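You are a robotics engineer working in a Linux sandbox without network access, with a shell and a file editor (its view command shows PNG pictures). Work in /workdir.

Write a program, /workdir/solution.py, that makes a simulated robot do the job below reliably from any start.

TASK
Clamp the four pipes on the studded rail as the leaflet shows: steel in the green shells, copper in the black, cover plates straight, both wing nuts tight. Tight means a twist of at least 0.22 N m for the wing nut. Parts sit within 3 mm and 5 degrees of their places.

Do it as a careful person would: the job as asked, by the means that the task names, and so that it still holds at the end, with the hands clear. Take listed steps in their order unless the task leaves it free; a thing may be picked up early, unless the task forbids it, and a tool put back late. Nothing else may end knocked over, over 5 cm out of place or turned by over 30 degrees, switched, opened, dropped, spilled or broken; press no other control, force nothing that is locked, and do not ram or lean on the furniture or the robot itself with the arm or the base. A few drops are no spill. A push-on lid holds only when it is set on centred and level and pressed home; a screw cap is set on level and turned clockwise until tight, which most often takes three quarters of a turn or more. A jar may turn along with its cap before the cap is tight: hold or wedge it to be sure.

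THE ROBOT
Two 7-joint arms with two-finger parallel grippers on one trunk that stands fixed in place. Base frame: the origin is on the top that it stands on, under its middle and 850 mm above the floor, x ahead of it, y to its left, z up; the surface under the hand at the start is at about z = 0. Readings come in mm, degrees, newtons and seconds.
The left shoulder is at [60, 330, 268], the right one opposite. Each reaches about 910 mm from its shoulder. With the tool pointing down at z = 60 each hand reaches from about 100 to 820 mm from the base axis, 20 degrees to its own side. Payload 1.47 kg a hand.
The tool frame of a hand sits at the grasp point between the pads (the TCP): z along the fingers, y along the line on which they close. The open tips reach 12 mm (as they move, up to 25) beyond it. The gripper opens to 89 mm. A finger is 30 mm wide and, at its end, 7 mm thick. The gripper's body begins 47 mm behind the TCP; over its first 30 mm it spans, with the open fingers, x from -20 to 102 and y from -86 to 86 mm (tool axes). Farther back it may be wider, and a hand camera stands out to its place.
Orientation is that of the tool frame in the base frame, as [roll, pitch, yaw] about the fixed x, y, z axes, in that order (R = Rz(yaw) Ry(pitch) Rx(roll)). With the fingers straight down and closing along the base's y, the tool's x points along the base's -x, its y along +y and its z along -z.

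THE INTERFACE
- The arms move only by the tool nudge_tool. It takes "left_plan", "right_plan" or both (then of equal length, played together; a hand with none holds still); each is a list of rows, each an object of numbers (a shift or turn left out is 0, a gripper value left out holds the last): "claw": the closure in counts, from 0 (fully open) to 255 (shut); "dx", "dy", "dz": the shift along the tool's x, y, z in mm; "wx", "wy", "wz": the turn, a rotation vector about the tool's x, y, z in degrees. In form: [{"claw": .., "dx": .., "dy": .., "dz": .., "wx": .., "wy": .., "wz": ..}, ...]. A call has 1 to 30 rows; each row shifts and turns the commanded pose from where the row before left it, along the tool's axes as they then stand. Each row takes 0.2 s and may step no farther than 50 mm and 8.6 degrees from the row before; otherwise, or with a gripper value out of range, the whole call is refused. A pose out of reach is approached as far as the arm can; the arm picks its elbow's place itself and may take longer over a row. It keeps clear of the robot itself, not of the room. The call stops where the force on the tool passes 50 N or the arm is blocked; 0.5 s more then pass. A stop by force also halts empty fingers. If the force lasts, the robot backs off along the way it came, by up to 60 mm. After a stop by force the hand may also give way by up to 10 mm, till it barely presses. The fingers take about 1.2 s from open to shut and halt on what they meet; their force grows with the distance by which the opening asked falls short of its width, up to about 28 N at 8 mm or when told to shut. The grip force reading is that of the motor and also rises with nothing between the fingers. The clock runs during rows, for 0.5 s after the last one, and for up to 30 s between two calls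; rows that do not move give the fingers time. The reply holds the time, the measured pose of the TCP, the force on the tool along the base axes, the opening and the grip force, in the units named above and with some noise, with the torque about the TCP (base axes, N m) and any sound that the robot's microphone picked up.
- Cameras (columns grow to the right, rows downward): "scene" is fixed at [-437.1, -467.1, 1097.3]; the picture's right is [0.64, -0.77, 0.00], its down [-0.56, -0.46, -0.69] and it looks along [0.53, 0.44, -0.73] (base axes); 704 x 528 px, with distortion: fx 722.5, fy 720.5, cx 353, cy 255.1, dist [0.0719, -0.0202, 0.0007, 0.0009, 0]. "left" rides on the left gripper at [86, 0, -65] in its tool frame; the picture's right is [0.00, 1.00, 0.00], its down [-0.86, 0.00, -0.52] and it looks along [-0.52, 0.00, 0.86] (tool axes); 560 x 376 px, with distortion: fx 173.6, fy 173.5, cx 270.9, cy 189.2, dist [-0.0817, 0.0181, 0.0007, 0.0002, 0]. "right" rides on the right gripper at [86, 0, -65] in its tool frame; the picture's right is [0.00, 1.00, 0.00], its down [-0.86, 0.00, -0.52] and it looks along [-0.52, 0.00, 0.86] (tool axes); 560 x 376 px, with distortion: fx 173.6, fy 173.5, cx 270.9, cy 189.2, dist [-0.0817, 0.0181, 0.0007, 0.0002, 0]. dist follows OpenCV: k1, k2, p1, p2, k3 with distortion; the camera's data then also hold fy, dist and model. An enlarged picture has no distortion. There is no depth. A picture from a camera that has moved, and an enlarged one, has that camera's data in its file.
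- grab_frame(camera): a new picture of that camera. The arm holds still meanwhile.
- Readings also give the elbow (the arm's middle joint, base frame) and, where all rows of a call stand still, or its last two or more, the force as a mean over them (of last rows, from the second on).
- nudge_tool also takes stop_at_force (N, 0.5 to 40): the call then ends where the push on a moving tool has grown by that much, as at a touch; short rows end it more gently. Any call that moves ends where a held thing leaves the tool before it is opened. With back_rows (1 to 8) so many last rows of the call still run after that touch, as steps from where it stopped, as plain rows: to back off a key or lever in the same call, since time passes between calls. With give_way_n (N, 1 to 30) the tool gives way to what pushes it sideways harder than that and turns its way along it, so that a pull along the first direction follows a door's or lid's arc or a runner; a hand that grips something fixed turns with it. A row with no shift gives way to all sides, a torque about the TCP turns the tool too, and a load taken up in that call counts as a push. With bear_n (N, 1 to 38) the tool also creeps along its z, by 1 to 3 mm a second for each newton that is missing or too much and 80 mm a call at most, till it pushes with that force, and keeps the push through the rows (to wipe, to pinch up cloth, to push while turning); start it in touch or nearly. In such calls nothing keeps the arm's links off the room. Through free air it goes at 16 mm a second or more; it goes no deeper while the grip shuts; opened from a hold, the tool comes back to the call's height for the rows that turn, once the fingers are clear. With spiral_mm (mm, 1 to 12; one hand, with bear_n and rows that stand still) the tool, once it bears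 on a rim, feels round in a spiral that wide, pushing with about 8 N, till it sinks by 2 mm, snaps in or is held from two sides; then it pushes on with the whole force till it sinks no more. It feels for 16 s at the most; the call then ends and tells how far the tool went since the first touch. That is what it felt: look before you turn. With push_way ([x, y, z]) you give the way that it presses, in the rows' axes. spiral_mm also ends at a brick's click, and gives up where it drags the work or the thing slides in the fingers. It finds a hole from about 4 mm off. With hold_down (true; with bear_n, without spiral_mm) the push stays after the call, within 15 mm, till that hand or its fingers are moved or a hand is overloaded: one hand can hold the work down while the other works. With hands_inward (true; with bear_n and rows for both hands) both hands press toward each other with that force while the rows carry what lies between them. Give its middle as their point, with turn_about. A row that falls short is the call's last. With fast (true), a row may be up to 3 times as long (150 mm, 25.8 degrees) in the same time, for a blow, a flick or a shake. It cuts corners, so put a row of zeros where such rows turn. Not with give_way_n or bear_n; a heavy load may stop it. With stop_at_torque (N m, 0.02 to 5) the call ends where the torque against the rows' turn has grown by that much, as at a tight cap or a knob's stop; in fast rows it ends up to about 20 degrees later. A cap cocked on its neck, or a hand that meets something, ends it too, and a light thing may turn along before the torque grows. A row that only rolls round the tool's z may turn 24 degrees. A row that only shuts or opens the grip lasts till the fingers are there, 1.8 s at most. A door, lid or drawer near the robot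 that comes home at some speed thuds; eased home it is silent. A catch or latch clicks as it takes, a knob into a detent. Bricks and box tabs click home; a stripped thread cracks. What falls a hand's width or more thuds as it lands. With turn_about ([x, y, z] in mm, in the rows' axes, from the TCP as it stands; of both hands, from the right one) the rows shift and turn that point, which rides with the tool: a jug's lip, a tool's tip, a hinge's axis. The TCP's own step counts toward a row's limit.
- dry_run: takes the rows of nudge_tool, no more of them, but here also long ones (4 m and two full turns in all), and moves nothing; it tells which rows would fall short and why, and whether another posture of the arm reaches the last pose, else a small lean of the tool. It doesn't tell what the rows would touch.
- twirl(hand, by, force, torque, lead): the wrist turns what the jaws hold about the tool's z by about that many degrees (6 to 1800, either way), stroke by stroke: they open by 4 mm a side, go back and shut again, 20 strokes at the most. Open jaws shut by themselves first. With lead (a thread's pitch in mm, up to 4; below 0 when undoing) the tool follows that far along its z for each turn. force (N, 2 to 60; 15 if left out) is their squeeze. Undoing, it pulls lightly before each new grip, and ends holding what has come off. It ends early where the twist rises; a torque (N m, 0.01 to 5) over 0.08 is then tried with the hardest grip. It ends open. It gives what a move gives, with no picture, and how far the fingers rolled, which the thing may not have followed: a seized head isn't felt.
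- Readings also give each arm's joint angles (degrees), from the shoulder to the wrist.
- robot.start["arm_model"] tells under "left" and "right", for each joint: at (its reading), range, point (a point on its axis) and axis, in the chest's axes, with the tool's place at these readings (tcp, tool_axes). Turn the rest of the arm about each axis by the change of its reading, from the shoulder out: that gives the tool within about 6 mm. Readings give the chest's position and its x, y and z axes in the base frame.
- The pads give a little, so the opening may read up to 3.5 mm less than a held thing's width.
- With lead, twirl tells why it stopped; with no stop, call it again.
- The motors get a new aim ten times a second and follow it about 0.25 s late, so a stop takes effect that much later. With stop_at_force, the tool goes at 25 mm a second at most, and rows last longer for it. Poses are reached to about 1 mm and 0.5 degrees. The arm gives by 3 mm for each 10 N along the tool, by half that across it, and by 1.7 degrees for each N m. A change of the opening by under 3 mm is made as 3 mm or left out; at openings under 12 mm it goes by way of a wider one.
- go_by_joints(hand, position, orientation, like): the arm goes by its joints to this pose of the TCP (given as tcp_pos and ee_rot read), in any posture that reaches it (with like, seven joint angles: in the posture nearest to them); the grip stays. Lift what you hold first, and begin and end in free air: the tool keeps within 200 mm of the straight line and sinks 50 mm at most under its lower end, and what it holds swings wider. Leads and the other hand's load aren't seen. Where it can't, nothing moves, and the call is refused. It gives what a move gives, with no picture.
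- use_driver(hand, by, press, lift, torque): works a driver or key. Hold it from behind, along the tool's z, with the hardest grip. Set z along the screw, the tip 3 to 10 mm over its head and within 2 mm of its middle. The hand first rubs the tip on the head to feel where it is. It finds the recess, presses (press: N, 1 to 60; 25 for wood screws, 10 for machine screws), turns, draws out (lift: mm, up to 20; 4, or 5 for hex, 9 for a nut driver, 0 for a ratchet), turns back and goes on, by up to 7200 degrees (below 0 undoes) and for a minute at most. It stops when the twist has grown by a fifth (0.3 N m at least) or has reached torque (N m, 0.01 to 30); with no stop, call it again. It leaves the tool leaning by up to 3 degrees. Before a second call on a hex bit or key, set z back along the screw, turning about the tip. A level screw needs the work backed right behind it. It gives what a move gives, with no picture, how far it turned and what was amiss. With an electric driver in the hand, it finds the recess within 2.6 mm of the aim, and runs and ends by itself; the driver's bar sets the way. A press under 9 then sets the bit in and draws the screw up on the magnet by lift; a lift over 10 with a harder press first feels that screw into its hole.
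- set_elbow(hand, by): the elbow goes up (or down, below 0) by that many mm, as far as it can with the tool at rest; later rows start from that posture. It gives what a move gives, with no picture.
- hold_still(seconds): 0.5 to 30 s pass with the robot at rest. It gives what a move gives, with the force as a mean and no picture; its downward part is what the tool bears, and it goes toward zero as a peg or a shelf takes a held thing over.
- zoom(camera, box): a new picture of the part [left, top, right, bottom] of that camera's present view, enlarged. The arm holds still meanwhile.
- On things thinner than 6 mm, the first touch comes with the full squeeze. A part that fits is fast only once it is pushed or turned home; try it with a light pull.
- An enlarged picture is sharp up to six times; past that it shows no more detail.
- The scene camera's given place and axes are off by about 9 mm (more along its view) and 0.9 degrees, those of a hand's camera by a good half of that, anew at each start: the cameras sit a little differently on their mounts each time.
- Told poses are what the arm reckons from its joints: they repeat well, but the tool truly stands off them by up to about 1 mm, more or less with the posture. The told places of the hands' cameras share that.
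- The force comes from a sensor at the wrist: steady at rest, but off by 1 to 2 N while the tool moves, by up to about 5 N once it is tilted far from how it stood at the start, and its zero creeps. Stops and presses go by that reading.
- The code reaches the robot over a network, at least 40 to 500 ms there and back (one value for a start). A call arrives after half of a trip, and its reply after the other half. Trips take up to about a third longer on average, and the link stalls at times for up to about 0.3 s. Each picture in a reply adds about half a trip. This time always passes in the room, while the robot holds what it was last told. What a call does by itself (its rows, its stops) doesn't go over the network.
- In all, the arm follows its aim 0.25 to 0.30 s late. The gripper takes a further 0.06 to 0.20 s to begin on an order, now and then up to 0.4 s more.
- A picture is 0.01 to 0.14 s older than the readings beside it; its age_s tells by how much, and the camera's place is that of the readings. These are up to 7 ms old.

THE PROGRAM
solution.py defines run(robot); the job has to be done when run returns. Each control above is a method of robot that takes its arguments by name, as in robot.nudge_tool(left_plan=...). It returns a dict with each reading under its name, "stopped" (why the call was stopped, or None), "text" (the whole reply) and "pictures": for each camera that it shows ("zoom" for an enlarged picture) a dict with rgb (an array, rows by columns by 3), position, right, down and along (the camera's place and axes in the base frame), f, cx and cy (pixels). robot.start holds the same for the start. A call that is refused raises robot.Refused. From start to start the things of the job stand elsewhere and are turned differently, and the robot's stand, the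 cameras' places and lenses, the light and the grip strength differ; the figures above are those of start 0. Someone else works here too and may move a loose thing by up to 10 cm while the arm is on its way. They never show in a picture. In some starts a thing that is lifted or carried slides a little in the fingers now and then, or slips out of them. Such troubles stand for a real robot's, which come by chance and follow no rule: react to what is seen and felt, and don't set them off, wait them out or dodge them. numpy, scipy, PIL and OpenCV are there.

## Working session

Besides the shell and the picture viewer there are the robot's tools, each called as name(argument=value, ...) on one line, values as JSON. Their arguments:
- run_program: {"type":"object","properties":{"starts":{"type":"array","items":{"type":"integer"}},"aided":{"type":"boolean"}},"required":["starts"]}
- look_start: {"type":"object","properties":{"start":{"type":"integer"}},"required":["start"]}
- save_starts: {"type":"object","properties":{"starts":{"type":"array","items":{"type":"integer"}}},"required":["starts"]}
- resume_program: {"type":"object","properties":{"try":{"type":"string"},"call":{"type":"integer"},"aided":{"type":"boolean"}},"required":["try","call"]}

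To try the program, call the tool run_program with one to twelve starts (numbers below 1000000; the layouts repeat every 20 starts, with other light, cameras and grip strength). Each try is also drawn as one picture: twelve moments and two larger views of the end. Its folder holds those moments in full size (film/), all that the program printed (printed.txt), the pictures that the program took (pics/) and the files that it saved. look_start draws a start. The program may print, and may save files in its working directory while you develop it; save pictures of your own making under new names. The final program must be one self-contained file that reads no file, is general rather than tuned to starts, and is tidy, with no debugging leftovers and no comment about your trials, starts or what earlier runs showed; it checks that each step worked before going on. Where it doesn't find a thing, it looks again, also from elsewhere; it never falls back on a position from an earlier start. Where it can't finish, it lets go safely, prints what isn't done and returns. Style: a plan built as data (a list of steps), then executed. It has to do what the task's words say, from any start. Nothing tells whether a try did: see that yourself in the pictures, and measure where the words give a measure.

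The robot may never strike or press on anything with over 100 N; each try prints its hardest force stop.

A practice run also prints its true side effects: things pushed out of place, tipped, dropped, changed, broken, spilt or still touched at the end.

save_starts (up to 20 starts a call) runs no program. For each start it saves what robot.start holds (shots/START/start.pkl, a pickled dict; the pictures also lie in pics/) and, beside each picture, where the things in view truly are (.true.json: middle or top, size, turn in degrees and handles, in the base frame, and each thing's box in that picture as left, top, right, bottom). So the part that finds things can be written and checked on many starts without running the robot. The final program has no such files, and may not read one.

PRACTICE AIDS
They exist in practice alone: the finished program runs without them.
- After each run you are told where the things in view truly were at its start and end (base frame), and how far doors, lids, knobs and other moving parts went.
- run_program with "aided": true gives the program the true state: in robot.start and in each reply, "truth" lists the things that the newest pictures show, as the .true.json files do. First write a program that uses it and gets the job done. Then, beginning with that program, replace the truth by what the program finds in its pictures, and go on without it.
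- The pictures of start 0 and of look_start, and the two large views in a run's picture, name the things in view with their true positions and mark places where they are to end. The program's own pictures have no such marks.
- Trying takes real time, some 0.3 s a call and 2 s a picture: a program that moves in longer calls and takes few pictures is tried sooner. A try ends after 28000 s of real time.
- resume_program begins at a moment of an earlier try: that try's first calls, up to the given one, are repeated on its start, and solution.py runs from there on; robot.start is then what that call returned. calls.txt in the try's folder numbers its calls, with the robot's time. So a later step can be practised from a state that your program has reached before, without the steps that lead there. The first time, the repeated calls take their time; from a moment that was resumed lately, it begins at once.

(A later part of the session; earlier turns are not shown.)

```bash
cd /workdir; cat src/e1_view.py src/e2_fit.py
```

```text
# ---------------------------------------------------------------- pictures

CAMERA = shift(86, 0, -65) @ turn(y=-31.24) @ turn(z=90)      # the hand camera in the tool's frame, as built
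BINS = 8                # the directions into which edges are sorted


def blur(image, sigma):
    return cv2.GaussianBlur(image, (0, 0), sigma)


def sample(image, pixels):
    flat = pixels.reshape(1, -1, 2) if pixels.ndim == 2 else pixels
    values = cv2.remap(image, flat.astype(np.float32), None, cv2.INTER_LINEAR, borderMode=cv2.BORDER_REPLICATE)
    return values[0] if pixels.ndim == 2 else values


class View:
    """An enlarged picture from a hand's camera."""

    def __init__(self, picture, hand):
        self.hand, self.tool, self.gap = hand, hand.pose, hand.gap
        self.rgb, self.focal, self.centre = picture['rgb'], picture['f'], np.array([picture['cx'], picture['cy']])
        self.size = np.array(self.rgb.shape[1::-1])
        self.smooth = blur(self.rgb.astype(np.float32), 1.0)
        self.tone = np.log(self.smooth + 30)
        self.cache = {}
        self.robot = self.fingers() + hand.cell.robot_solids()

    @property
    def camera(self):
        return self.tool @ self.hand.camera

    def pixels(self, points):
        """Where points of the camera's frame show."""
        return points[..., :2] / np.maximum(points[..., 2:], 1.0) * self.focal + self.centre

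    def where(self, points):
        """Where points of the base frame show."""
        return self.pixels(apply(inverse(self.camera), points))

    def shows(self, pixels, border=2):
        return ((pixels > border) & (pixels < self.size - 1 - border)).all(-1)

    def point(self, pixel, height):
        """The point at this height that shows at a pixel."""
        ray = self.camera[:3, :3] @ np.r_[(pixel - self.centre) / self.focal, 1]
        return self.camera[:3, 3] + ray * (height - self.camera[2, 3]) / ray[2]

    def scale(self, point):
        """Pixels for each mm at a point of the base frame."""
        return self.focal / max(apply(inverse(self.camera), point)[2], 1.0)

    def likeness(self, colour):
        """How much each pixel looks like a colour, from 0 to 1."""
        if colour not in self.cache:
            self.cache[colour] = colour_likeness(self.smooth, colour)
        return self.cache[colour]

    def edges(self):
        """For each direction, how clearly a sharp edge runs across it at each pixel, from 0 to 1."""
        if 'edges' not in self.cache:
            across, down = (cv2.Sobel(self.tone, cv2.CV_32F, *order) / 8 for order in ((1, 0), (0, 1)))
            xx, xy, yy = (blur((a * b).sum(2), 0.7) for a, b in ((across, across), (across, down), (down, down)))
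            grain = np.sqrt(np.percentile(xx + yy, 30))
            maps = []
            for heading in np.arange(BINS) * np.pi / BINS:
                c, s = np.cos(heading), np.sin(heading)
                power = np.maximum(xx * c * c + 2 * xy * c * s + yy * s * s, 0).astype(np.float32)
                ridge = np.maximum(np.sqrt(power) - 0.8 * blur(np.sqrt(power), 3.5) - grain, 0)
                maps.append(np.minimum(ridge / 0.025, 1) * (power / (xx + yy + 1e-9)) ** 2)
            self.cache['edges'] = np.array(maps, np.float32)
        return self.cache['edges']

    def fingers(self):
        """The fingers as solids."""
        y, z = self.gap / 2, finger_reach(self.gap)
        pieces = [((-16.5, y, -40), (16.5, y + 7, z)), ((-7, y, -40), (7, y + 14, z - 8)), ((-20, y - 2, -60), (22, y + 30, z - 36))]
        return [box(np.multiply(low, (1, side, 1)), np.multiply(high, (1, side, 1)), self.tool) for low, high in pieces for side in (1, -1)]


def colour_likeness(rgb, colour):
    red, green, blue = np.moveaxis(rgb, -1, 0) + 8
    light = rgb.mean(-1) + 8
    warmth = (red - blue) / (red + blue)
    if colour == 'green':
        likeness = ((green - np.maximum(red, blue)) / green - 0.06) / 0.12
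    elif colour == 'black':
        likeness = np.minimum((0.75 - light / np.percentile(light, 70)) / 0.2, (0.24 - np.abs(warmth)) / 0.08)
        likeness = np.minimum(likeness, 1 - colour_likeness(rgb, 'green'))
    elif colour == 'brass':
        likeness = np.minimum((warmth - 0.1) / 0.1, (green / red - 0.6) / 0.1)
    elif colour == 'copper':
        likeness = np.minimum((warmth - 0.1) / 0.1, (0.75 - green / red) / 0.1)
    elif colour == 'wood':
        likeness = (warmth - 0.15) / 0.15
    else:
        likeness = np.minimum((0.22 - np.abs(warmth)) / 0.1, 1 - colour_likeness(rgb, 'green'))
    return np.clip(likeness, 0, 1).astype(np.float32)


def hidden_by(solids, eye, points):
    """Which points one of the solids hides from the eye."""
    hidden = np.zeros(len(points), bool)
    for pose, half in solids:
        back = inverse(pose)
        start = apply(back, eye)
        ways = apply(back, points) - start + 1e-9
        first, second = (-half - start) / ways, (half - start) / ways
        enter, leave = np.minimum(first, second).max(1), np.maximum(first, second).min(1)
        hidden |= (enter < leave) & (leave > 0) & (enter < 1 - 1.5 / np.linalg.norm(ways, axis=1))
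    return hidden


def in_the_way(views, solids, point, radius):
    """The solids that may hide something within a radius of a point."""
    return [(pose, half) for pose, half in solids
            if any(hidden_by([(pose, half + radius)], view.camera[:3, 3], point[None])[0] for view in views)]


def snap(hand, points, margin):
    """A view that holds these points of the base frame, with a margin round them."""
    lens = hand.cell.robot.start['pictures'][hand.side]
    size = np.array(lens['rgb'].shape[1::-1], float)
    local = apply(inverse(hand.pose @ hand.camera), np.reshape(points, (-1, 3)))
    local = (local[:, None] + margin * np.array([(1, 0, 0), (-1, 0, 0), (0, 1, 0), (0, -1, 0)])).reshape(-1, 3)
    local[:, :2] = np.clip(local[:, :2] / np.maximum(local[:, 2:], 1), -1.7, 1.7)
    local[:, 2] = 1
    matrix = np.array([[lens['f'], 0, lens['cx']], [0, lens['fy'], lens['cy']], [0, 0, 1]])
    raw = cv2.projectPoints(local, np.zeros(3), np.zeros(3), matrix, np.array(lens['dist'], float))[0][:, 0]
    half = size / 2 * np.clip((np.ptp(raw, axis=0) / size).max(), 1 / 6, 0.9)
    middle = np.clip((raw.min(0) + raw.max(0)) / 2, half, size - half)
    frame = np.round(np.r_[middle - half, middle + half]).astype(int).tolist()
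    return View(hand.cell.call('zoom', camera=hand.side, box=frame)['pictures']['zoom'], hand)


def sight_poses(hand, point, distance, slants, unlike, across, solids):
    """Tool poses from which the camera sees a point freely, with their costs, the nearest first."""
    options = []
    for yaw, bearing, slant in itertools.product(range(0, 360, 30), (0, 45, -45, 90, -90), slants):
        way = apply(turn(z=yaw + bearing) @ turn(y=-slant), UP)
        tool = turn(z=yaw) @ DOWN
        tool[:3, 3] = point + distance * way - apply(tool, hand.camera[:3, 3])
        if (unlike is None or angle(way, unlike - point) > 28) and (across is None or abs(tool[:3, 1] @ across) > 0.9):
            options.append((sum(apart(hand.pose, tool)) + 3 * (slant - slants[0]) ** 2 / 10 + abs(bearing), tool, way))
    costs, tools, ways = map(np.array, zip(*options))
    reaches = np.arange(45, distance, 15.0)
    hidden = np.maximum(30 * (1 - reaches / distance) - distance_to_boxes(point + reaches[:, None] * ways[:, None], solids), 0).max(1)
    costs += 30 * hidden
    free = finger_room(solids, tools, [hand.gap]) > 25
    return [(costs[i], tools[i]) for i in np.argsort(costs) if free[i]]


def go_to_see(cell, point, distance, slants, unlike=None, across=None, without=None):
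    """Takes a camera to a place with a clear sight of a point, and returns its hand, or None.

    It looks from another side than `unlike`, and with the direction `across` along the picture's rows.
    """
    for hand in cell.hands[::-1] if point[1] > 300 else cell.hands:
        for _, tool in sight_poses(hand, point, distance, slants, unlike, across, cell.solids(without))[:25]:
            if postures := hand.postures([tool], hand.body(), margin=15):
                hand.travel([tool], postures[0][1])
                return hand
    return None

# ---------------------------------------------------------------- fitting shapes to pictures

class Outline:
    """The edges of a shape that show in a view, when it has a pose (local) in the camera's frame."""

    def __init__(self, view, shape, local, solids=(), every=1):
        rays = unit(inverse(local)[:3, 3] - shape.points)
        first, second = (rays * shape.first).sum(1), (rays * shape.second).sum(1)
        chosen = np.flatnonzero((first * second < 0) | (shape.sharp & (first > 0) & (second > 0)))[::every]
        points, rays, ways = shape.points[chosen], rays[chosen], shape.ways[chosen]
        bulge, outward = unit(shape.first[chosen] + shape.second[chosen]), np.cross(ways, rays)
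        weights = np.linalg.norm(outward, axis=1) * shape.spacing * every
        outward = unit(outward) * np.where((outward * bulge).sum(1) < 0, -1, 1)[:, None]
        march = rays[:, None] * np.geomspace(0.7, 2 * shape.half.max(), 14)[:, None]
        rim = (first * second < 0)[chosen] & ~shape.holds((points + 0.8 * outward)[:, None] - march).any(1)
        seen = apply(local, points)
        pixels = view.pixels(seen)
        along, out = (view.pixels(apply(local, points + 0.2 * way)) - pixels for way in (ways, outward))
        normals = unit(along[:, ::-1] * (1, -1))
        normals *= np.where((normals * out).sum(1) < 0, -1, 1)[:, None]
        keep = ~shape.holds((points + 0.5 * bulge)[:, None] + march).any(1)
        self.length = weights[keep].sum()
        if solids:
            keep &= view.shows(pixels) & ~hidden_by(solids, view.camera[:3, 3], apply(view.camera, seen))
        self.view, self.points, self.pixels, self.normals = view, points[keep], pixels[keep], normals[keep]
        self.rim, self.weights, self.scales = rim[keep], weights[keep], view.focal / np.maximum(seen[keep, 2], 1)
        self.bins = np.round(np.arctan2(*self.normals.T[::-1]) * BINS / np.pi).astype(int) % BINS

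    def contrast(self, colour, pixels, steps):
        """The likeness to a colour a step inside and a step outside the edge."""
        likeness = self.view.likeness(colour)
        return sample(likeness, pixels - steps), sample(likeness, pixels + steps)

    def matches(self, colour, reach):
        """For each point, the pixel within reach that is likeliest its edge, and how much that counts."""
        span = np.maximum(reach * self.scales, 2.0)
        steps = span[:, None] * np.linspace(-1, 1, int(np.clip(4 * span.max(), 9, 61)) | 1)
        line = self.pixels[:, None] + steps[..., None] * self.normals[:, None]
        across, along = self.normals[:, None], self.normals[:, None, ::-1] * (1, -1)
        slope = sum(sample(self.view.tone, line + 0.7 * across + k * along) - sample(self.view.tone, line - 0.7 * across + k * along)
                    for k in (-1.5, 0, 1.5))
        strength = np.linalg.norm(slope, axis=2) / 4.2
        merit = np.sqrt(np.minimum(strength, 0.15)) * np.exp(-0.7 * (steps / span[:, None]) ** 2)
        if colour:
            inner, outer = self.contrast(colour, line, across * np.maximum(0.8 * self.scales, 2)[:, None, None])
            merit *= np.where(self.rim[:, None], 0.4 + 0.3 * inner + np.maximum(inner - outer, 0), 1)
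        peaks = (strength[:, 1:-1] > strength[:, :-2]) & (strength[:, 1:-1] >= strength[:, 2:])
        rows, best = np.arange(len(steps)), np.argmax(merit[:, 1:-1] * peaks, 1) + 1
        before, peak, after = (strength[rows, best + k] for k in (-1, 0, 1))
        fine = np.clip(0.5 * (before - after) / np.minimum(before - 2 * peak + after, -1e-9), -0.5, 0.5)
        offsets = steps[rows, best] + fine * (steps[:, 1] - steps[:, 0])
        weights = self.weights * peaks.any(1) * np.clip((peak - 0.008) / 0.04, 0, 1)
        return self.pixels + offsets[:, None] * self.normals, weights

    def evidence(self, colour):
        """How many mm of edge speak for the shape being there, less those that speak against it."""
        if not len(self.points):
            return 0.0
        steps = np.maximum(0.6 * self.scales, 1.0)[:, None, None] * np.linspace(-1, 1, 5)[:, None]
        line = np.clip(np.round(self.pixels[:, None] + steps * self.normals[:, None]), 0, self.view.size - 1).astype(int)
        merit = self.view.edges()[self.bins[:, None], line[..., 1], line[..., 0]].max(1) - 0.35
        if colour:
            inner, outer = self.contrast(colour, self.pixels, self.normals * np.maximum(1.2 * self.scales, 2)[:, None])
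            merit += self.rim * (inner - 0.4 * outer - 0.6)
        return float(merit @ self.weights)


def adjust(sights, spread, reaches):
    """The parameters with which the shapes fit their views best.

    A sight is (view, shape, colour, solids, place); place turns the parameters into the shape's
    pose in the camera's frame. The spread tells how far from zero each parameter is likely to be.
    """
    spread = np.array(spread, float)
    values = np.zeros(len(spread))
    for reach in reaches:
        slopes, misfits, weights = [], [], []
        for view, shape, colour, solids, place in sights:
            outline = Outline(view, shape, place(values), solids, every=1 + (reach > 2))
            if not len(outline.points):
                continue
            targets, weight = outline.matches(colour, reach)
            trials = np.array([place(values + step) for step in np.vstack([0 * values, 0.01 * np.diag(spread)])])
            across = ((view.pixels(apply(trials, outline.points)) - targets) * outline.normals).sum(2) / outline.scales
            slopes.append((across[1:] - across[0]).T / 0.01)
            misfits.append(across[0])
            weights.append(weight)
        if not slopes:
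            break
        slopes, misfits, weights = np.vstack(slopes), np.concatenate(misfits), np.concatenate(weights)
        step, tolerance = np.zeros(len(spread)), max(reach / 3.5, 0.25)
        for _ in range(6):
            trust = weights / (1 + ((misfits + slopes @ step) / tolerance) ** 2) / tolerance ** 2 / 10
            step = -np.linalg.solve((slopes.T * trust) @ slopes + np.eye(len(spread)), (slopes.T * trust) @ misfits + values / spread)
        values = values + step * spread
    return values


def nudged(pose, six, axes=np.eye(4)):
    """A pose shifted along, and turned about its own middle round, the given axes."""
    frame = axes.copy()
    frame[:3, 3] = pose[:3, 3]
    return frame @ twist(six) @ inverse(frame) @ pose


def refine(views, shape, colour, pose, spread, reaches, solids=(), axes=np.eye(4)):
    """The pose near the given one that fits the views best."""
    sights = [(view, shape, colour, [*solids, *view.fingers()], lambda six, back=inverse(view.camera): back @ nudged(pose, six, axes))
              for view in views]
    return nudged(pose, adjust(sights, spread, reaches), axes)


def judge(views, shape, colour, pose, solids=()):
    """The evidence for a pose, for each mm of edge that ought to show, and in all."""
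    outlines = [Outline(view, shape, inverse(view.camera) @ pose, [*solids, *view.fingers()]) for view in views]
    evidence = sum(outline.evidence(colour) for outline in outlines)
    return evidence / (sum(max(outline.weights.sum(), 0.5 * outline.length) for outline in outlines) + 1), evidence


class Scanner:
    """A coarse map of a view, for sliding outlines over it."""

    def __init__(self, view, colour, scale, cell):
        self.view, self.shrink, self.cell = view, min(1.0, 1 / (scale * cell)), max(cell, 1 / scale)
        wide = np.ones((int(1.2 * cell * scale) * 2 + 1,) * 2, np.uint8)
        maps = [blur(cv2.dilate(edges, wide), 0.7 * cell * scale) - 0.4 for edges in view.edges()]
        maps += [view.likeness(colour) - 0.7, 0.1 - 0.4 * view.likeness(colour)] if colour else [0 * maps[0]] * 2
        self.maps = np.array([cv2.resize(layer, None, fx=self.shrink, fy=self.shrink, interpolation=cv2.INTER_AREA) for layer in maps])
        self.windows = {}

    def slide(self, outline, radius):
        """The best merit of an outline within a radius (mm) of where it is, and the shift in pixels that has it."""
        reach = int(radius / self.cell) + 1
        if reach not in self.windows:
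            padded = np.pad(self.maps, [(0, 0)] + [(2 * reach + 1,) * 2] * 2, constant_values=-0.03)
            self.windows[reach] = np.lib.stride_tricks.sliding_window_view(padded, (2 * reach + 1,) * 2, (1, 2))
        windows, rim = self.windows[reach], outline.rim
        steps = outline.normals[rim] * 1.8 * self.cell * outline.scales[rim, None]
        pixels = np.vstack([outline.pixels, outline.pixels[rim] - steps, outline.pixels[rim] + steps])
        layers = np.r_[outline.bins, np.repeat([BINS, BINS + 1], rim.sum())]
        weights = np.r_[outline.weights, outline.weights[rim], outline.weights[rim]].astype(np.float32)
        cells = np.clip(np.round((pixels + 0.5) * self.shrink - 0.5).astype(int) + reach + 1, 0, np.array(windows.shape[2:0:-1]) - 1)
        merits = np.tensordot(weights, windows[layers, cells[:, 1], cells[:, 0]], 1)
        row, column = np.unravel_index(np.argmax(merits), merits.shape)
        return float(merits[row, column]), np.array([column - reach, row - reach]) / self.shrink

    def place(self, shape, pose, radius, every=3):
        """The best merit of a shape when it is slid level from a pose, and the pose that has it."""
        view = self.view
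        merit, pixels = self.slide(Outline(view, shape, inverse(view.camera) @ pose, every=every), radius)
        return merit, shift(*view.point(view.where(pose[:3, 3]) + pixels, pose[2, 3]) - pose[:3, 3]) @ pose
```

```bash
cd /workdir; cat src/e3_find.py src/e4_setup.py src/f_choose.py
```

```text
# ---------------------------------------------------------------- finding parts

@dataclass
class Fit:
    quality: float
    evidence: float
    pose: np.ndarray


def laid(kind, pose, height):
    """A pose raised or lowered until the part's lowest point is at a height."""
    return shift(z=height - apply(pose, kind.shape.corners)[:, 2].min()) @ pose


def seated(cell, kind, pose, eye):
    """A pose slid along the line of sight until the part touches what is under it."""
    way = (pose[:3, 3] - eye) / (eye[2] - pose[2, 3])
    steps = np.arange(-30, 40, 0.2)[:, None, None] * way
    points = apply(pose, kind.shape.points[::3]) + steps
    touching = (points[..., 2] <= cell.ground(points) + 0.1).any(1)
    return shift(*steps[np.argmax(touching), 0]) @ pose


def lying_poses(cell, kind, point, margin):
    """The poses in which a part may lie at a point: flat on something, or leaning over the board's edge."""
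    bases = [(np.eye(4), float(cell.ground(point)))]
    local = apply(inverse(cell.board @ BOARD[0]), point)[:2]
    for axis, beyond in enumerate(np.abs(local) - BOARD[1][:2]):
        if -margin < beyond < kind.shape.half[0]:
            edge = np.cross(UP, cell.board[:3, axis] * np.sign(local[axis]))
            bases += [(twist([0, 0, 0, *edge * tilt]), 0.0) for tilt in (14, 28)]
    for rest, (tilt, height) in itertools.product(kind.rests, bases):
        for yaw in np.arange(0, 180 if abs(rest[2, 2]) > 0.99 else 360, kind.yaw_step):
            yield laid(kind, shift(*point) @ tilt @ turn(z=yaw) @ rest, height)


def fit_part(views, kind, pose, solids, spread, reaches, axes=None):
    """The fit near a pose; the spread is along and round the given axes, or level ones that follow the part."""
    if axes is None:
        axes = turn(z=np.degrees(np.arctan2(pose[1, 0], pose[0, 0])))
        spread = np.multiply(spread, (1, 1, 1, 0.001 if kind.round else 1, 1, 1))
    pose = refine(views, kind.shape, kind.colour, pose, spread, reaches, solids, axes)
    return Fit(*judge(views, kind.shape, kind.colour, pose, solids), pose)


def polish(cell, views, kind, pose, solids):
    """The best fit of a lying part near a pose; it lies flat unless a tilt fits clearly better."""
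    eye, depth = views[0].camera[:3, 3], 0.01 if len(views) < 2 else 2
    free = fit_part(views, kind, seated(cell, kind, pose, eye), solids, [4, 4, depth, 7, 7, 7], [4, 3, 2, 1.5])
    free = fit_part(views, kind, seated(cell, kind, free.pose, eye), solids, [3, 3, depth, 5, 5, 5], [2, 1.2, 0.8])
    ups = [(rest @ twin)[2, :3] for rest in kind.rests for twin in kind.twins]
    up = min(ups, key=lambda up: angle(up, free.pose[2, :3]))
    if angle(up, free.pose[2, :3]) > 7:
        return free
    level = seated(cell, kind, free.pose @ aligning(up, free.pose[2, :3]), eye)
    flat = fit_part(views, kind, level, solids, [3, 3, 0.01, 0.01, 0.01, 4], [2.5, 1.5, 1, 0.8])
    return flat if flat.quality > free.quality - 0.07 else free


def identify(cell, views, kind, point, radius, without=None):
    """The best fit of a part within a radius of a point, in any way that it may lie."""
    solids = in_the_way(views, cell.screens(without), point, radius + kind.shape.half[0])
    scanners = [Scanner(view, kind.colour, view.scale(point), kind.grain) for view in views]
    trials = [scanners[0].place(kind.shape, pose, radius) for pose in lying_poses(cell, kind, point, radius)]
    trials.sort(key=lambda trial: -trial[0])
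    for scanner in scanners[1:]:
        eye = views[0].camera[:3, 3]
        trials = [(merit + scanner.place(kind.shape, seated(cell, kind, pose, eye), 4)[0], pose) for merit, pose in trials[:40]]
        trials.sort(key=lambda trial: -trial[0])
    return max((polish(cell, views, kind, pose, solids) for _, pose in trials[:kind.trials]), key=lambda fit: fit.evidence)


def likely_points(cell, view, kind):
    """Points at which a view may show a part that is not yet known, the likeliest first."""
    step, size = 4, min(kind.shape.half[0], 40)
    xs, ys = np.meshgrid(np.arange(-300, 320, step), np.arange(-620, 560, step), indexing='ij')
    grid = apply(cell.board, np.c_[xs.ravel(), ys.ravel(), np.full(xs.size, 20)])
    pixels = view.where(grid).reshape(*xs.shape, 2)
    scale = view.scale(view.point(view.size / 2, 20))
    edges = np.array([blur(layer, 0.35 * size * scale) for layer in view.edges()])
    busy = edges.max(0) if kind.round else np.minimum(edges, np.roll(edges, BINS // 2, 0)).max(0)
    signs = sample(view.likeness(kind.colour) * np.minimum(busy / 0.04, 1), pixels) * view.shows(pixels)
    homes = [point for point in apply(cell.board, np.reshape(kind.homes, (-1, 3))) if view.shows(view.where(point))]
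    yield from (point for point in homes if distance_to_boxes(point[None], cell.screens())[0] > 3)
    while True:
        lit = np.flatnonzero(signs)
        hiding = [(pose, half + 5) for pose, half in cell.screens() + view.robot]
        signs.flat[lit[hidden_by(hiding, view.camera[:3, 3], grid[lit])]] = 0
        heap = blur(signs, 0.45 * size / step)
        if heap.max() < 0.15:
            return
        point = grid[np.argmax(heap)]
        signs[np.linalg.norm(grid - point, axis=1).reshape(xs.shape) < size] = 0
        yield point


def discover(cell, view, kind):
    """Looks closely at what may be parts in a view, and adds those that are."""
    failures, radius = 0, 0.5 * kind.shape.half[0] + 6
    for point in likely_points(cell, view, kind):
        if failures > 2 or cell.count(kind) >= kind.count:
            break
        fit = identify(cell, [snap(view.hand, point, kind.shape.half[0] + radius)], kind, point, radius)
        if fit.quality > kind.least and distance_to_boxes(fit.pose[None, :3, 3], cell.screens())[0] > 3:
            cell.parts.append(Part(kind, fit.pose))
        else:
            failures += 1


def survey(cell, kinds, near=None):
    """Looks over the bench, from one side and then from another, until all parts of these kinds are known."""
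    spots, eyes, views = list(apply(cell.board, SPOTS)), {}, []
    if near is not None:
        spots = [near] + sorted(spots, key=lambda spot: np.linalg.norm(spot - near))
    for i, spot in list(enumerate(spots)) * 2:
        missing = [kind for kind in kinds if cell.count(kind) < kind.count]
        if not missing:
            break
        if hand := go_to_see(cell, spot, 310, (14, 4, 26), unlike=eyes.get(i)):
            views.append(snap(hand, spot, 190))
            eyes[i] = views[-1].camera[:3, 3]
            for kind in missing:
                discover(cell, views[-1], kind)
    return views

# ---------------------------------------------------------------- finding the board and the rail

def calibrate(cell):
    """Finds how each hand's camera sits on its mount, from how the fingers show in it."""
    for hand in cell.hands:
        views = []
        for gap in (WIDE_OPEN, 30):
            hand.open(gap)
            corners = itertools.product((16, -16), (hand.gap / 2 + 10, -hand.gap / 2 - 10), (finger_reach(hand.gap), -12))
            views.append(snap(hand, apply(hand.pose, list(corners)), 14))
        sights = [(view, finger_shape(view.gap), 'black', [], lambda six: inverse(hand.camera @ twist(six))) for view in views]
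        for spread, reaches in (([6, 6, 8, 0.01, 0.01, 0.01], [12, 9, 6, 4, 2.5, 1.5, 1]), ([3, 3, 3, 0.6, 0.6, 0.6], [1.5, 1, 0.7, 0.7])):
            hand.camera = hand.camera @ twist(adjust(sights, spread, reaches))
        hand.open(WIDE_OPEN)


def match_board(view):
    """The board's pose at which its outline best parts grey from wood, and how many mm of it do."""
    step, low, high = 4, np.array([-300, -1000]), np.array([900, 1100])
    xs, ys = np.meshgrid(*map(np.arange, low, high, (step, step)), indexing='ij')
    pixels = view.where(np.dstack([xs, ys, np.full(xs.shape, BOARD_TOP / 2)]))
    wood = (sample(view.likeness('wood'), pixels) - 0.5) * view.shows(pixels)
    across, along = np.meshgrid(*[np.arange(-150, 151) * step] * 2, indexing='ij')
    matches = []
    for yaw in np.arange(-24, 25, 1.5):
        local = apply(inverse(turn(z=yaw) @ BOARD[0]), np.dstack([across, along, 0 * along]))
        beyond = (np.abs(local[..., :2]) - BOARD[1][:2]).max(-1)
        merits = cv2.filter2D(wood, -1, np.sign(beyond) * (np.abs(beyond) < 16), borderType=cv2.BORDER_CONSTANT)
        best = np.argmax(merits)
        matches.append((merits.flat[best] * step * step / 16, shift(xs.flat[best], ys.flat[best]) @ turn(z=yaw)))
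    return max(matches, key=lambda match: match[0])


def refine_board(cell, views, spread, reaches):
    cell.board = refine(views, BOARD_SHAPE, 'steel', cell.board, [spread, spread, 0.01, 0.01, 0.01, spread / 4], reaches, cell.screens())


def find_board(cell):
    hand = cell.hands[0]
    for y in (0, -150, 150):
        hand.travel([shift(310, y, 400) @ turn(z=180) @ DOWN])
        view = snap(hand, (250, y, 0), 700)
        length, board = match_board(view)
        if length > 400:
            cell.board = cell.rail = board
            refine_board(cell, [view], 5, [10, 6, 4, 3])
            cell.rail = cell.board
            return
    raise Trouble('the board was not found')


def find_rail(cell):
    """Measures the rail from two opposite sides, so that the camera's errors cancel."""
    hand = cell.hands[0]
    for radius, yaws, height in ((25, 6, 255), (120, 40, 330)):
        views, stack = [], [solid for part in cell.parts if part.placed for solid in part.solids()]
        for yaw, x in ((180, 30), (0, -10)):
            hand.travel([cell.rail @ shift(x, 0, height) @ turn(z=yaw) @ DOWN])
            views.append(snap(hand, apply(cell.rail, [(x, y, SEAT) for x in (-50, 50) for y in (-100, 100)]), radius))
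        top = cell.rail @ shift(z=SEAT)
        scanner = Scanner(views[0], None, views[0].scale(top[:3, 3]), 1.2)
        _, top = max((scanner.place(RAIL, top @ turn(z=yaw), radius) for yaw in np.arange(-yaws, yaws + 1, 1.5)), key=lambda trial: trial[0])
        top = refine(views, RAIL, None, top, [3, 3, 2, 0.01, 0.01, 1.5], [4, 3, 2, 1.5, 1, 1, 0.7], stack)
        if judge(views, RAIL, None, top, stack)[0] > 0.1:
            cell.rail = shift(z=-top[2, 3]) @ top
            return
    raise Trouble('the rail was not found')

# ---------------------------------------------------------------- choosing a grip

HOVER, LIFT = 65.0, 45.0        # how far the tool stands off before it takes a part, and how far it lifts it


@dataclass
class Carry:
    """One way to take a part and put it somewhere."""
    hand: Hand
    grip: Grip
    opening: float
    goal: np.ndarray
    final: bool
    taking: np.ndarray      # the arm's postures at both ends
    setting: np.ndarray


def finger_room(solids, tools, gaps, backs=(0,)):
    """How far the gripper stays from the solids at each tool pose, at these openings and distances back."""
    balls = np.vstack([gripper_balls(gap) - (0, 0, back, 0) for gap in gaps for back in backs])
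    centres = apply(tools, balls[:, :3])
    middle = centres.mean((0, 1))
    reach = np.linalg.norm(centres - middle, axis=2).max() + 50
    near = [solid for solid in solids if distance_to_boxes(middle[None], [solid])[0] < reach]
    return (distance_to_boxes(centres, near) - balls[:, 3]).min(1)


def openings(width):
    return min(width + 16, WIDE_OPEN), min(width + 8, WIDE_OPEN)


def usable_grips(cell, part, grips):
    """The grips that leave room round the fingers where the part lies, as (cost, grip, opening)."""
    solids, found = cell.solids(part), []
    for width in {grip.width for grip in grips}:
        group = [grip for grip in grips if grip.width == width and (part.pose @ grip.pose)[2, 2] < -0.45]
        if not group:
            continue
        tools = part.pose @ np.array([grip.pose for grip in group])
        shut = finger_room(solids, tools, [width])
        group, tools, shut = [grip for grip, room in zip(group, shut) if room > 0.5], tools[shut > 0.5], shut[shut > 0.5]
        for extra, opening in enumerate(openings(width) if group else ()):
            rooms = np.minimum(shut, finger_room(solids, tools, [opening], (0, 20)))
            found += [(grip.cost + 0.3 * extra + 1.5 / (room + 0.5) + 1 + tool[2, 2], grip, opening)
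                      for grip, tool, room in zip(group, tools, rooms) if room > 0.5]
    return sorted(found, key=lambda entry: entry[0])


def way_in(tool):
    """The poses through which the tool takes a part."""
    return [tool @ shift(z=-HOVER), tool @ shift(z=-HOVER / 2), tool, shift(z=LIFT) @ tool]


def way_down(tool, drop):
    """The poses through which the tool sets a part down and leaves it."""
    return [shift(z=drop) @ tool, shift(z=drop / 2) @ tool, shift(z=1.5) @ tool, tool @ shift(z=-30)]


def drop_to(cell, kind, goal, final):
    """The height above its goal from which a part is let down."""
    return STUD_TIP + 12 - (goal[2, 3] - kind.shape.half[2]) if final else 35.0


def choose_carry(cell, part, usable, goals, final):
    """The best of the usable grips that also serves at one of the goals, or None."""
    solids, goals = cell.solids(part), np.array(goals)
    best, least, tried, trials = None, np.inf, set(), 0
    for cost, grip, opening in usable:
        if cost > least or trials > 60:
            break
        tools = goals @ grip.pose
        lean = 1 + tools[:, 2, 2]
        rooms = np.zeros(len(goals))
        steep = lean < (0.15 if final else 0.72)
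        if steep.any():
            rooms[steep] = finger_room(solids, shift(z=0.8) @ tools[steep], [grip.width, openings(grip.width)[1]])
        costs = cost + 1.5 / (np.maximum(rooms, 0) + 1) + (15 if final else 1) * lean
        for hand in cell.hands:
            heading = hand.side, *np.round(grip.pose[:3, 1:3].ravel(), 1)
            choices = [i for i in np.argsort(costs) if rooms[i] > 0.5 and costs[i] < least and (heading, i) not in tried]
            if not choices or heading in tried:
                continue
            trials += 1
            taking = hand.postures(way_in(part.pose @ grip.pose), gripper_balls(opening))
            if not taking:
                tried.add(heading)
            for i in choices[:8] if taking else ():
                tried.add((heading, i))
                setting = hand.postures(way_down(tools[i], drop_to(cell, part.kind, goals[i], final)), gripper_balls(grip.width))
                if setting and (total := costs[i] + max(taking[0][0] + setting[0][0] - 200, 0) / 200) < least:
                    best, least = Carry(hand, grip, opening, goals[i], final, taking[0][1], setting[0][1]), total
    return best


def free_spots(cell, part, count=3):
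    """Places on the board with room all round, where a part can be put down to be taken anew."""
    grid = apply(cell.board, list(itertools.product(range(-60, 250, 15), range(-385, 385, 15), [BOARD_TOP])))
    others = [solid for solid in cell.solids(part) if solid[0][2, 3] > BOARD_TOP / 2 + 1]
    room = np.minimum(distance_to_boxes(grid + 6 * UP, others), distance_to_boxes(grid + 70 * UP, others) - 40)
    handy = np.linalg.norm(grid[:, :2] - (380, -150), axis=1)
    merit = np.where(room > part.kind.shape.half[0] + 8, np.minimum(room, 75) - 0.12 * handy, -np.inf)
    spots = []
    while len(spots) < count and np.isfinite(merit.max()):
        spots.append(grid[np.argmax(merit)])
        merit[np.linalg.norm(grid - spots[-1], axis=1) < 70] = -np.inf
    return spots


def overturn(pose, goals):
    """By how much a part has to be tipped to stand as at one of its goals."""
    return min(angle(pose[2, :3], goal[2, :3]) for goal in goals)


def plan_carry(cell, part, goals):
    """A carry to one of the goals, or else to a free spot where the part lies better."""
    kind = part.kind
    usable = usable_grips(cell, part, kind.grips)
    if carry := choose_carry(cell, part, [entry for entry in usable if entry[1].final], goals, True):
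        return carry
    upright, on_side = ([rest @ twin for rest in kind.rests for twin in kind.twins[:2]
                         if abs(overturn(rest @ twin, goals) - tipped) < 1] for tipped in (0, 90))
    nearly_upright = [turn(x=tilt) @ upright[0] for tilt in (17, -17)]
    for rests in (upright[:1], nearly_upright, on_side):
        stops = [shift(*spot - UP * apply(rest, kind.shape.corners)[:, 2].min()) @ turn(z=yaw) @ rest
                 for spot in free_spots(cell, part) for rest in rests for yaw in range(0, 360, 45)]
        if stops and (carry := choose_carry(cell, part, usable, stops, False)):
            return carry
    return None
```

```bash
cd /workdir; for f in mk.sh hook.py truth.py r4.py load.py fake.py dry.py tmp.py; do echo "#### $f"; cat dev/$f; done
```

```text
#### mk.sh
#!/bin/bash
cd /workdir; cat src/*.py "$@" > solution.py
#### hook.py

# ======== development hooks
import pickle, time, inspect
np.set_printoptions(precision=2,suppress=True,linewidth=170)
LOG={'n':0,'label':'','truth':None,'calls':0}
_view_init=View.__init__
def _saving_init(self,picture,hand):
    _view_init(self,picture,hand)
    fr=inspect.stack(0)[2]; L=fr.frame.f_locals; cell=hand.cell
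    if fr.function.startswith('<'): fr=inspect.stack(0)[3]; L=fr.frame.f_locals
    kind=L.get('kind') or getattr(L.get('part'),'kind',None)
    LOG['n']+=1; self.name='v%03d_%s%s'%(LOG['n'],fr.function.replace('_',''),'-'+hand.side[0]+('-'+kind.name.split()[0] if kind and fr.function!='survey' else ''))
    extra={k:L[k] for k in('point','radius','spot') if k in L}
    if 'part' in L and L['part'] in cell.parts: extra['part']=cell.parts.index(L['part'])
    pickle.dump(dict(png=cv2.imencode('.png',self.rgb)[1].tobytes(),f=self.focal,cx=self.centre[0],cy=self.centre[1],tool=self.tool,gap=self.gap,side=hand.side,camera=hand.camera,truth=LOG['truth'],extra=extra,rail=cell.rail,board=cell.board,robot=cell.robot_solids(),call=LOG['calls'],parts=[(p.kind.name,p.pose,p.placed) for p in cell.parts],load=(hand.load.kind.name,hand.load_pose) if hand.load else None),open(self.name+'.pkl','wb'))
View.__init__=_saving_init
_call=Cell.call
def _logging_call(self,control,**a):
    LOG['calls']+=1
    r=_call(self,control,**a)
    if r.get('truth') is not None: LOG['truth']=r['truth']
    return r
Cell.call=_logging_call
def note(*a): print(*a,file=open('log.txt','a'))
def things_of(t): return t['things'] if isinstance(t,dict) else t
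_identify=identify
def identify(cell,views,kind,point,radius,without=None):
    f=_identify(cell,views,kind,point,radius,without)
    note('  identify',[v.name for v in views],(point-cell.board[:3,3]).round(),'->',(f.pose[:3,3]-cell.board[:3,3]).round(1),'up',f.pose[2,:3],'q %.2f e %.0f'%(f.quality,f.evidence)); return f
#### truth.py
KINDS={'green clamp shell':GREEN,'black clamp shell':BLACK,'steel pipe':STEEL,'copper pipe':COPPER,'cover plate':PLATE,'wing nut':NUT}
def truth_rail(ts):
    p=max([t['centre'] for t in ts if t['name']=='cover plate'],key=lambda c:c[1]); return shift(p[0]-155,p[1]+265,0)
def truth_part(t,rail,sign=1):
    k=KINDS[t['name']]; c=np.array(t['centre'],float); rel=c-rail[:3,3]
    if k in (GREEN,BLACK,PLATE):
        R=turn(z=t['yaw']+90)
        if t['tilt']>170: R=R@turn(x=180)
        elif t['tilt']>2:
            R=(turn(y=-t['tilt']) if rel[0]<-90 else turn(x=t['tilt']))@R
        if t['tilt'] in (0,180): c[2]=t['foot_top_z'][0]+k.shape.half[2]
    elif k is NUT:
        roll=np.degrees(np.arcsin((np.ptp(t['foot_top_z'])-16)/41))*.9 if t['tilt']>45 else 0
        R=turn(z=t['yaw'])@turn(y=roll*(1 if np.sin(np.radians(t['yaw']))<0 else -1))@turn(x=sign*t['tilt'])
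    else: R=turn(z=t['yaw']); c[2]=20+k.shape.half[2]
    return Part(k,shift(*c)@R)
#### r4.py
def run(robot):
    cell=Cell(robot); ts=things_of(robot.start['truth']); rail0=truth_rail(ts); parts=[truth_part(t,rail0) for t in ts]; w=time.time()
    calibrate(cell); find_board(cell); b=untwist(inverse(rail0)@cell.board)[[0,1,5]]; find_rail(cell)
    V=survey(cell,[PLATE,GREEN,BLACK,NUT]); V+=survey(cell,[COPPER,STEEL],apply(cell.board,SPOTS[5]))
    refine_board(cell,V,3,[4,3,2,1.5,1])
    print('board',b,untwist(inverse(rail0)@cell.board)[[0,1,5]],'rail',untwist(inverse(rail0)@cell.rail)[[0,1,5]],len(V),cell.reading['time_s'],LOG['n'],round(time.time()-w))
    for t in parts:
        d=min([np.linalg.norm(p.pose[:3,3]-t.pose[:3,3]) for p in cell.parts if p.kind is t.kind]+[999])
        if d>4: print(t.kind.name,(t.pose[:3,3]-rail0[:3,3]).round(),round(d))
    for part in cell.parts:
        k=part.kind
        if k is NUT or k.round or abs(part.pose[2,2])<.999:
            point=part.pose[:3,3]; eye=None
            for i in range(1 if k.round else 2):
                hand=go_to_see(cell,point,185,(28,18,38,8),unlike=eye,across=part.pose[:3,0] if k.round else None,without=part)
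                if hand: eye=snap(hand,apply(part.pose,k.shape.corners),20).camera[:3,3]
#### load.py
import sys,glob,pickle,time,json,os
os.environ['OMP_NUM_THREADS']=os.environ['OPENBLAS_NUM_THREADS']='1'
sys.path.insert(0,'/workdir/dev')
for f in sorted(glob.glob('/workdir/src/*.py')): exec(compile(open(f).read(),f,'exec'))
np.set_printoptions(precision=2,suppress=True,linewidth=170); cv2.setNumThreads(1)
exec(open('/workdir/dev/truth.py').read())
import lay
BYNAME={k.name:k for k in KINDS.values()}
class FakeCell(Cell):
    def __init__(s,d):
        s.rail,s.board,s.hands,s.d=d['rail'],d.get('board',d['rail']),[],d
        s.parts=[Part(BYNAME[n],P,pl) for n,P,pl in d['parts']]
    def robot_solids(s): return s.d.get('robot',[])
class FakeHand: pass
def loadview(f):
    d=pickle.load(open(f,'rb')); h=FakeHand(); h.side,h.camera,h.pose,h.gap,h.cell=d['side'],d['camera'],d['tool'],d['gap'],FakeCell(d)
    h.load,h.load_pose=(Part(BYNAME[d['load'][0]],np.eye(4)),d['load'][1]) if d.get('load') else (None,None)
    v=View(dict(rgb=cv2.imdecode(np.frombuffer(d['png'],np.uint8),1),f=d['f'],cx=d['cx'],cy=d['cy']),h); v.d=d; v.cell=h.cell; v.x=d['extra']; v.name=f.split('/')[-1][:-4]; v.file=f
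    return v
def views(run,pat): return [loadview(f) for f in sorted(glob.glob(run+'/v*'+pat+'*.pkl'))]
def truths(run):
    k=int(run.rstrip('/').split('start')[-1])%20; ts=lay.things(k); rail=truth_rail(ts); return rail,[truth_part(t,rail) for t in ts]
def montage(ims,cols,scale=1,f='/workdir/v/a.png',names=None):
    ims=[cv2.resize(np.ascontiguousarray(i),None,fx=scale,fy=scale,interpolation=cv2.INTER_AREA) for i in ims]
    h=max(i.shape[0] for i in ims); w=max(i.shape[1] for i in ims); rows=(len(ims)+cols-1)//cols
    m=np.zeros((h*rows,w*cols,3),np.uint8)
    for k,i in enumerate(ims):
        if i.ndim==2: i=np.dstack([i]*3)
        i=np.ascontiguousarray(i.astype(np.uint8))
        if names: cv2.putText(i,names[k],(3,11),0,.4,(255,0,0),1)
        m[k//cols*h:k//cols*h+i.shape[0],k%cols*w:k%cols*w+i.shape[1]]=i
    cv2.imwrite(f,m[...,::-1])
def overlay(v,items,k=1,colour=(255,0,255),im=None):
    im=cv2.resize(v.rgb,None,fx=k,fy=k,interpolation=cv2.INTER_CUBIC) if im is None else im
    for it in items:
        o=it if isinstance(it,Outline) else Outline(v,it[0],inverse(v.camera)@it[1],v.fingers())
        for p,r in zip(o.pixels,o.rim):
            p=(p+.5)*k-.5
            if 0<=p[0]<im.shape[1]-1 and 0<=p[1]<im.shape[0]-1: cv2.circle(im,(int(round(p[0])),int(round(p[1]))),1,colour if r else (0,255,255),-1)
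    return im
#### fake.py
import lay
class Fake:
    class Refused(Exception): pass
    def __init__(s,k):
        s.start=pickle.load(open(f'/workdir/shots/{k}/start.pkl','rb')); s.start['truth']=lay.things(k); s.r={k:v for k,v in s.start.items() if k not in('pictures','truth')}
        s.ch={h:Chain(s.start['arm_model'][h],shift(*s.start['chest position']),h=='left') for h in('left','right')}; s.n=0; s.verbose=False
    def set(s,h,q):
        T=s.ch[h].tool(q); s.r=dict(s.r); s.r[h+'_joint angles']=list(q); s.r[h+'_tcp_pos']=list(T[:3,3]); s.r[h+'_ee_rot']=list(Rotation.from_matrix(T[:3,:3]).as_euler('xyz',degrees=True)); s.r['stopped']=None; s.r['text']=''
        return s.r
    def go_by_joints(s,hand,position,orientation,like):
        s.r['time_s']+=1+np.abs(np.array(like)-s.r[hand+'_joint angles']).max()/45
        if s.verbose: print('   go',hand,np.round(position),np.round(like))
        return s.set(hand,like)
    def nudge_tool(s,left_plan=None,right_plan=None,**o):
        h='left' if left_plan else 'right'; q=np.array(s.r[h+'_joint angles']); T=s.ch[h].tool(q)
        for r in left_plan or right_plan:
            T=T@twist([r.get(k,0) for k in('dx','dy','dz','wx','wy','wz')]); q=s.ch[h].solve(T,[q])[0][0]
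            if 'claw' in r: s.r[h+'_finger_gap']=float(np.interp(r['claw'],CLAWS[::-1],GAPS[::-1])) if r['claw']<255 else LOG.get('width',0)
        return s.set(h,q)
    def zoom(s,camera,box): return dict(pictures=dict(zoom=dict(rgb=np.zeros((375,560,3),np.uint8),f=500,cx=280,cy=187)))
#### dry.py
# run a dev script on the kinematic stand-in: dry.py layout files...
import sys,os
exec(open('/workdir/dev/load.py').read()); exec(open('/workdir/dev/fake.py').read())
os.makedirs('/tmp/dry',exist_ok=True); os.chdir('/tmp/dry')
LOG={'n':0,'label':'','truth':lay.things(int(sys.argv[1])),'calls':0}
for f in sys.argv[2:]: exec(compile(open('/workdir/dev/'+f).read(),f,'exec'))
run(Fake(int(sys.argv[1])))
#### tmp.py
exec(open('/workdir/dev/load.py').read()); exec(open('/workdir/dev/fake.py').read()); LOG={}
for k in (0,7,13):
    robot=Fake(k); cell=Cell(robot); h=cell.hands[0]; robot.verbose=k==0
    h.travel([shift(310,0,400)@turn(z=180)@DOWN]); v=snap(h,(250,0,0),700); t=time.time(); print(match_board(v)[0],time.time()-t)
    cell.board=cell.rail=truth_rail(robot.start['truth']); robot.verbose=False
    try: find_rail(cell)
    except Trouble as e: print(e)
    t=time.time(); V=survey(cell,[PLATE,NUT]); print(len(V),time.time()-t,robot.r['time_s']); refine_board(cell,V,3,[2])
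```

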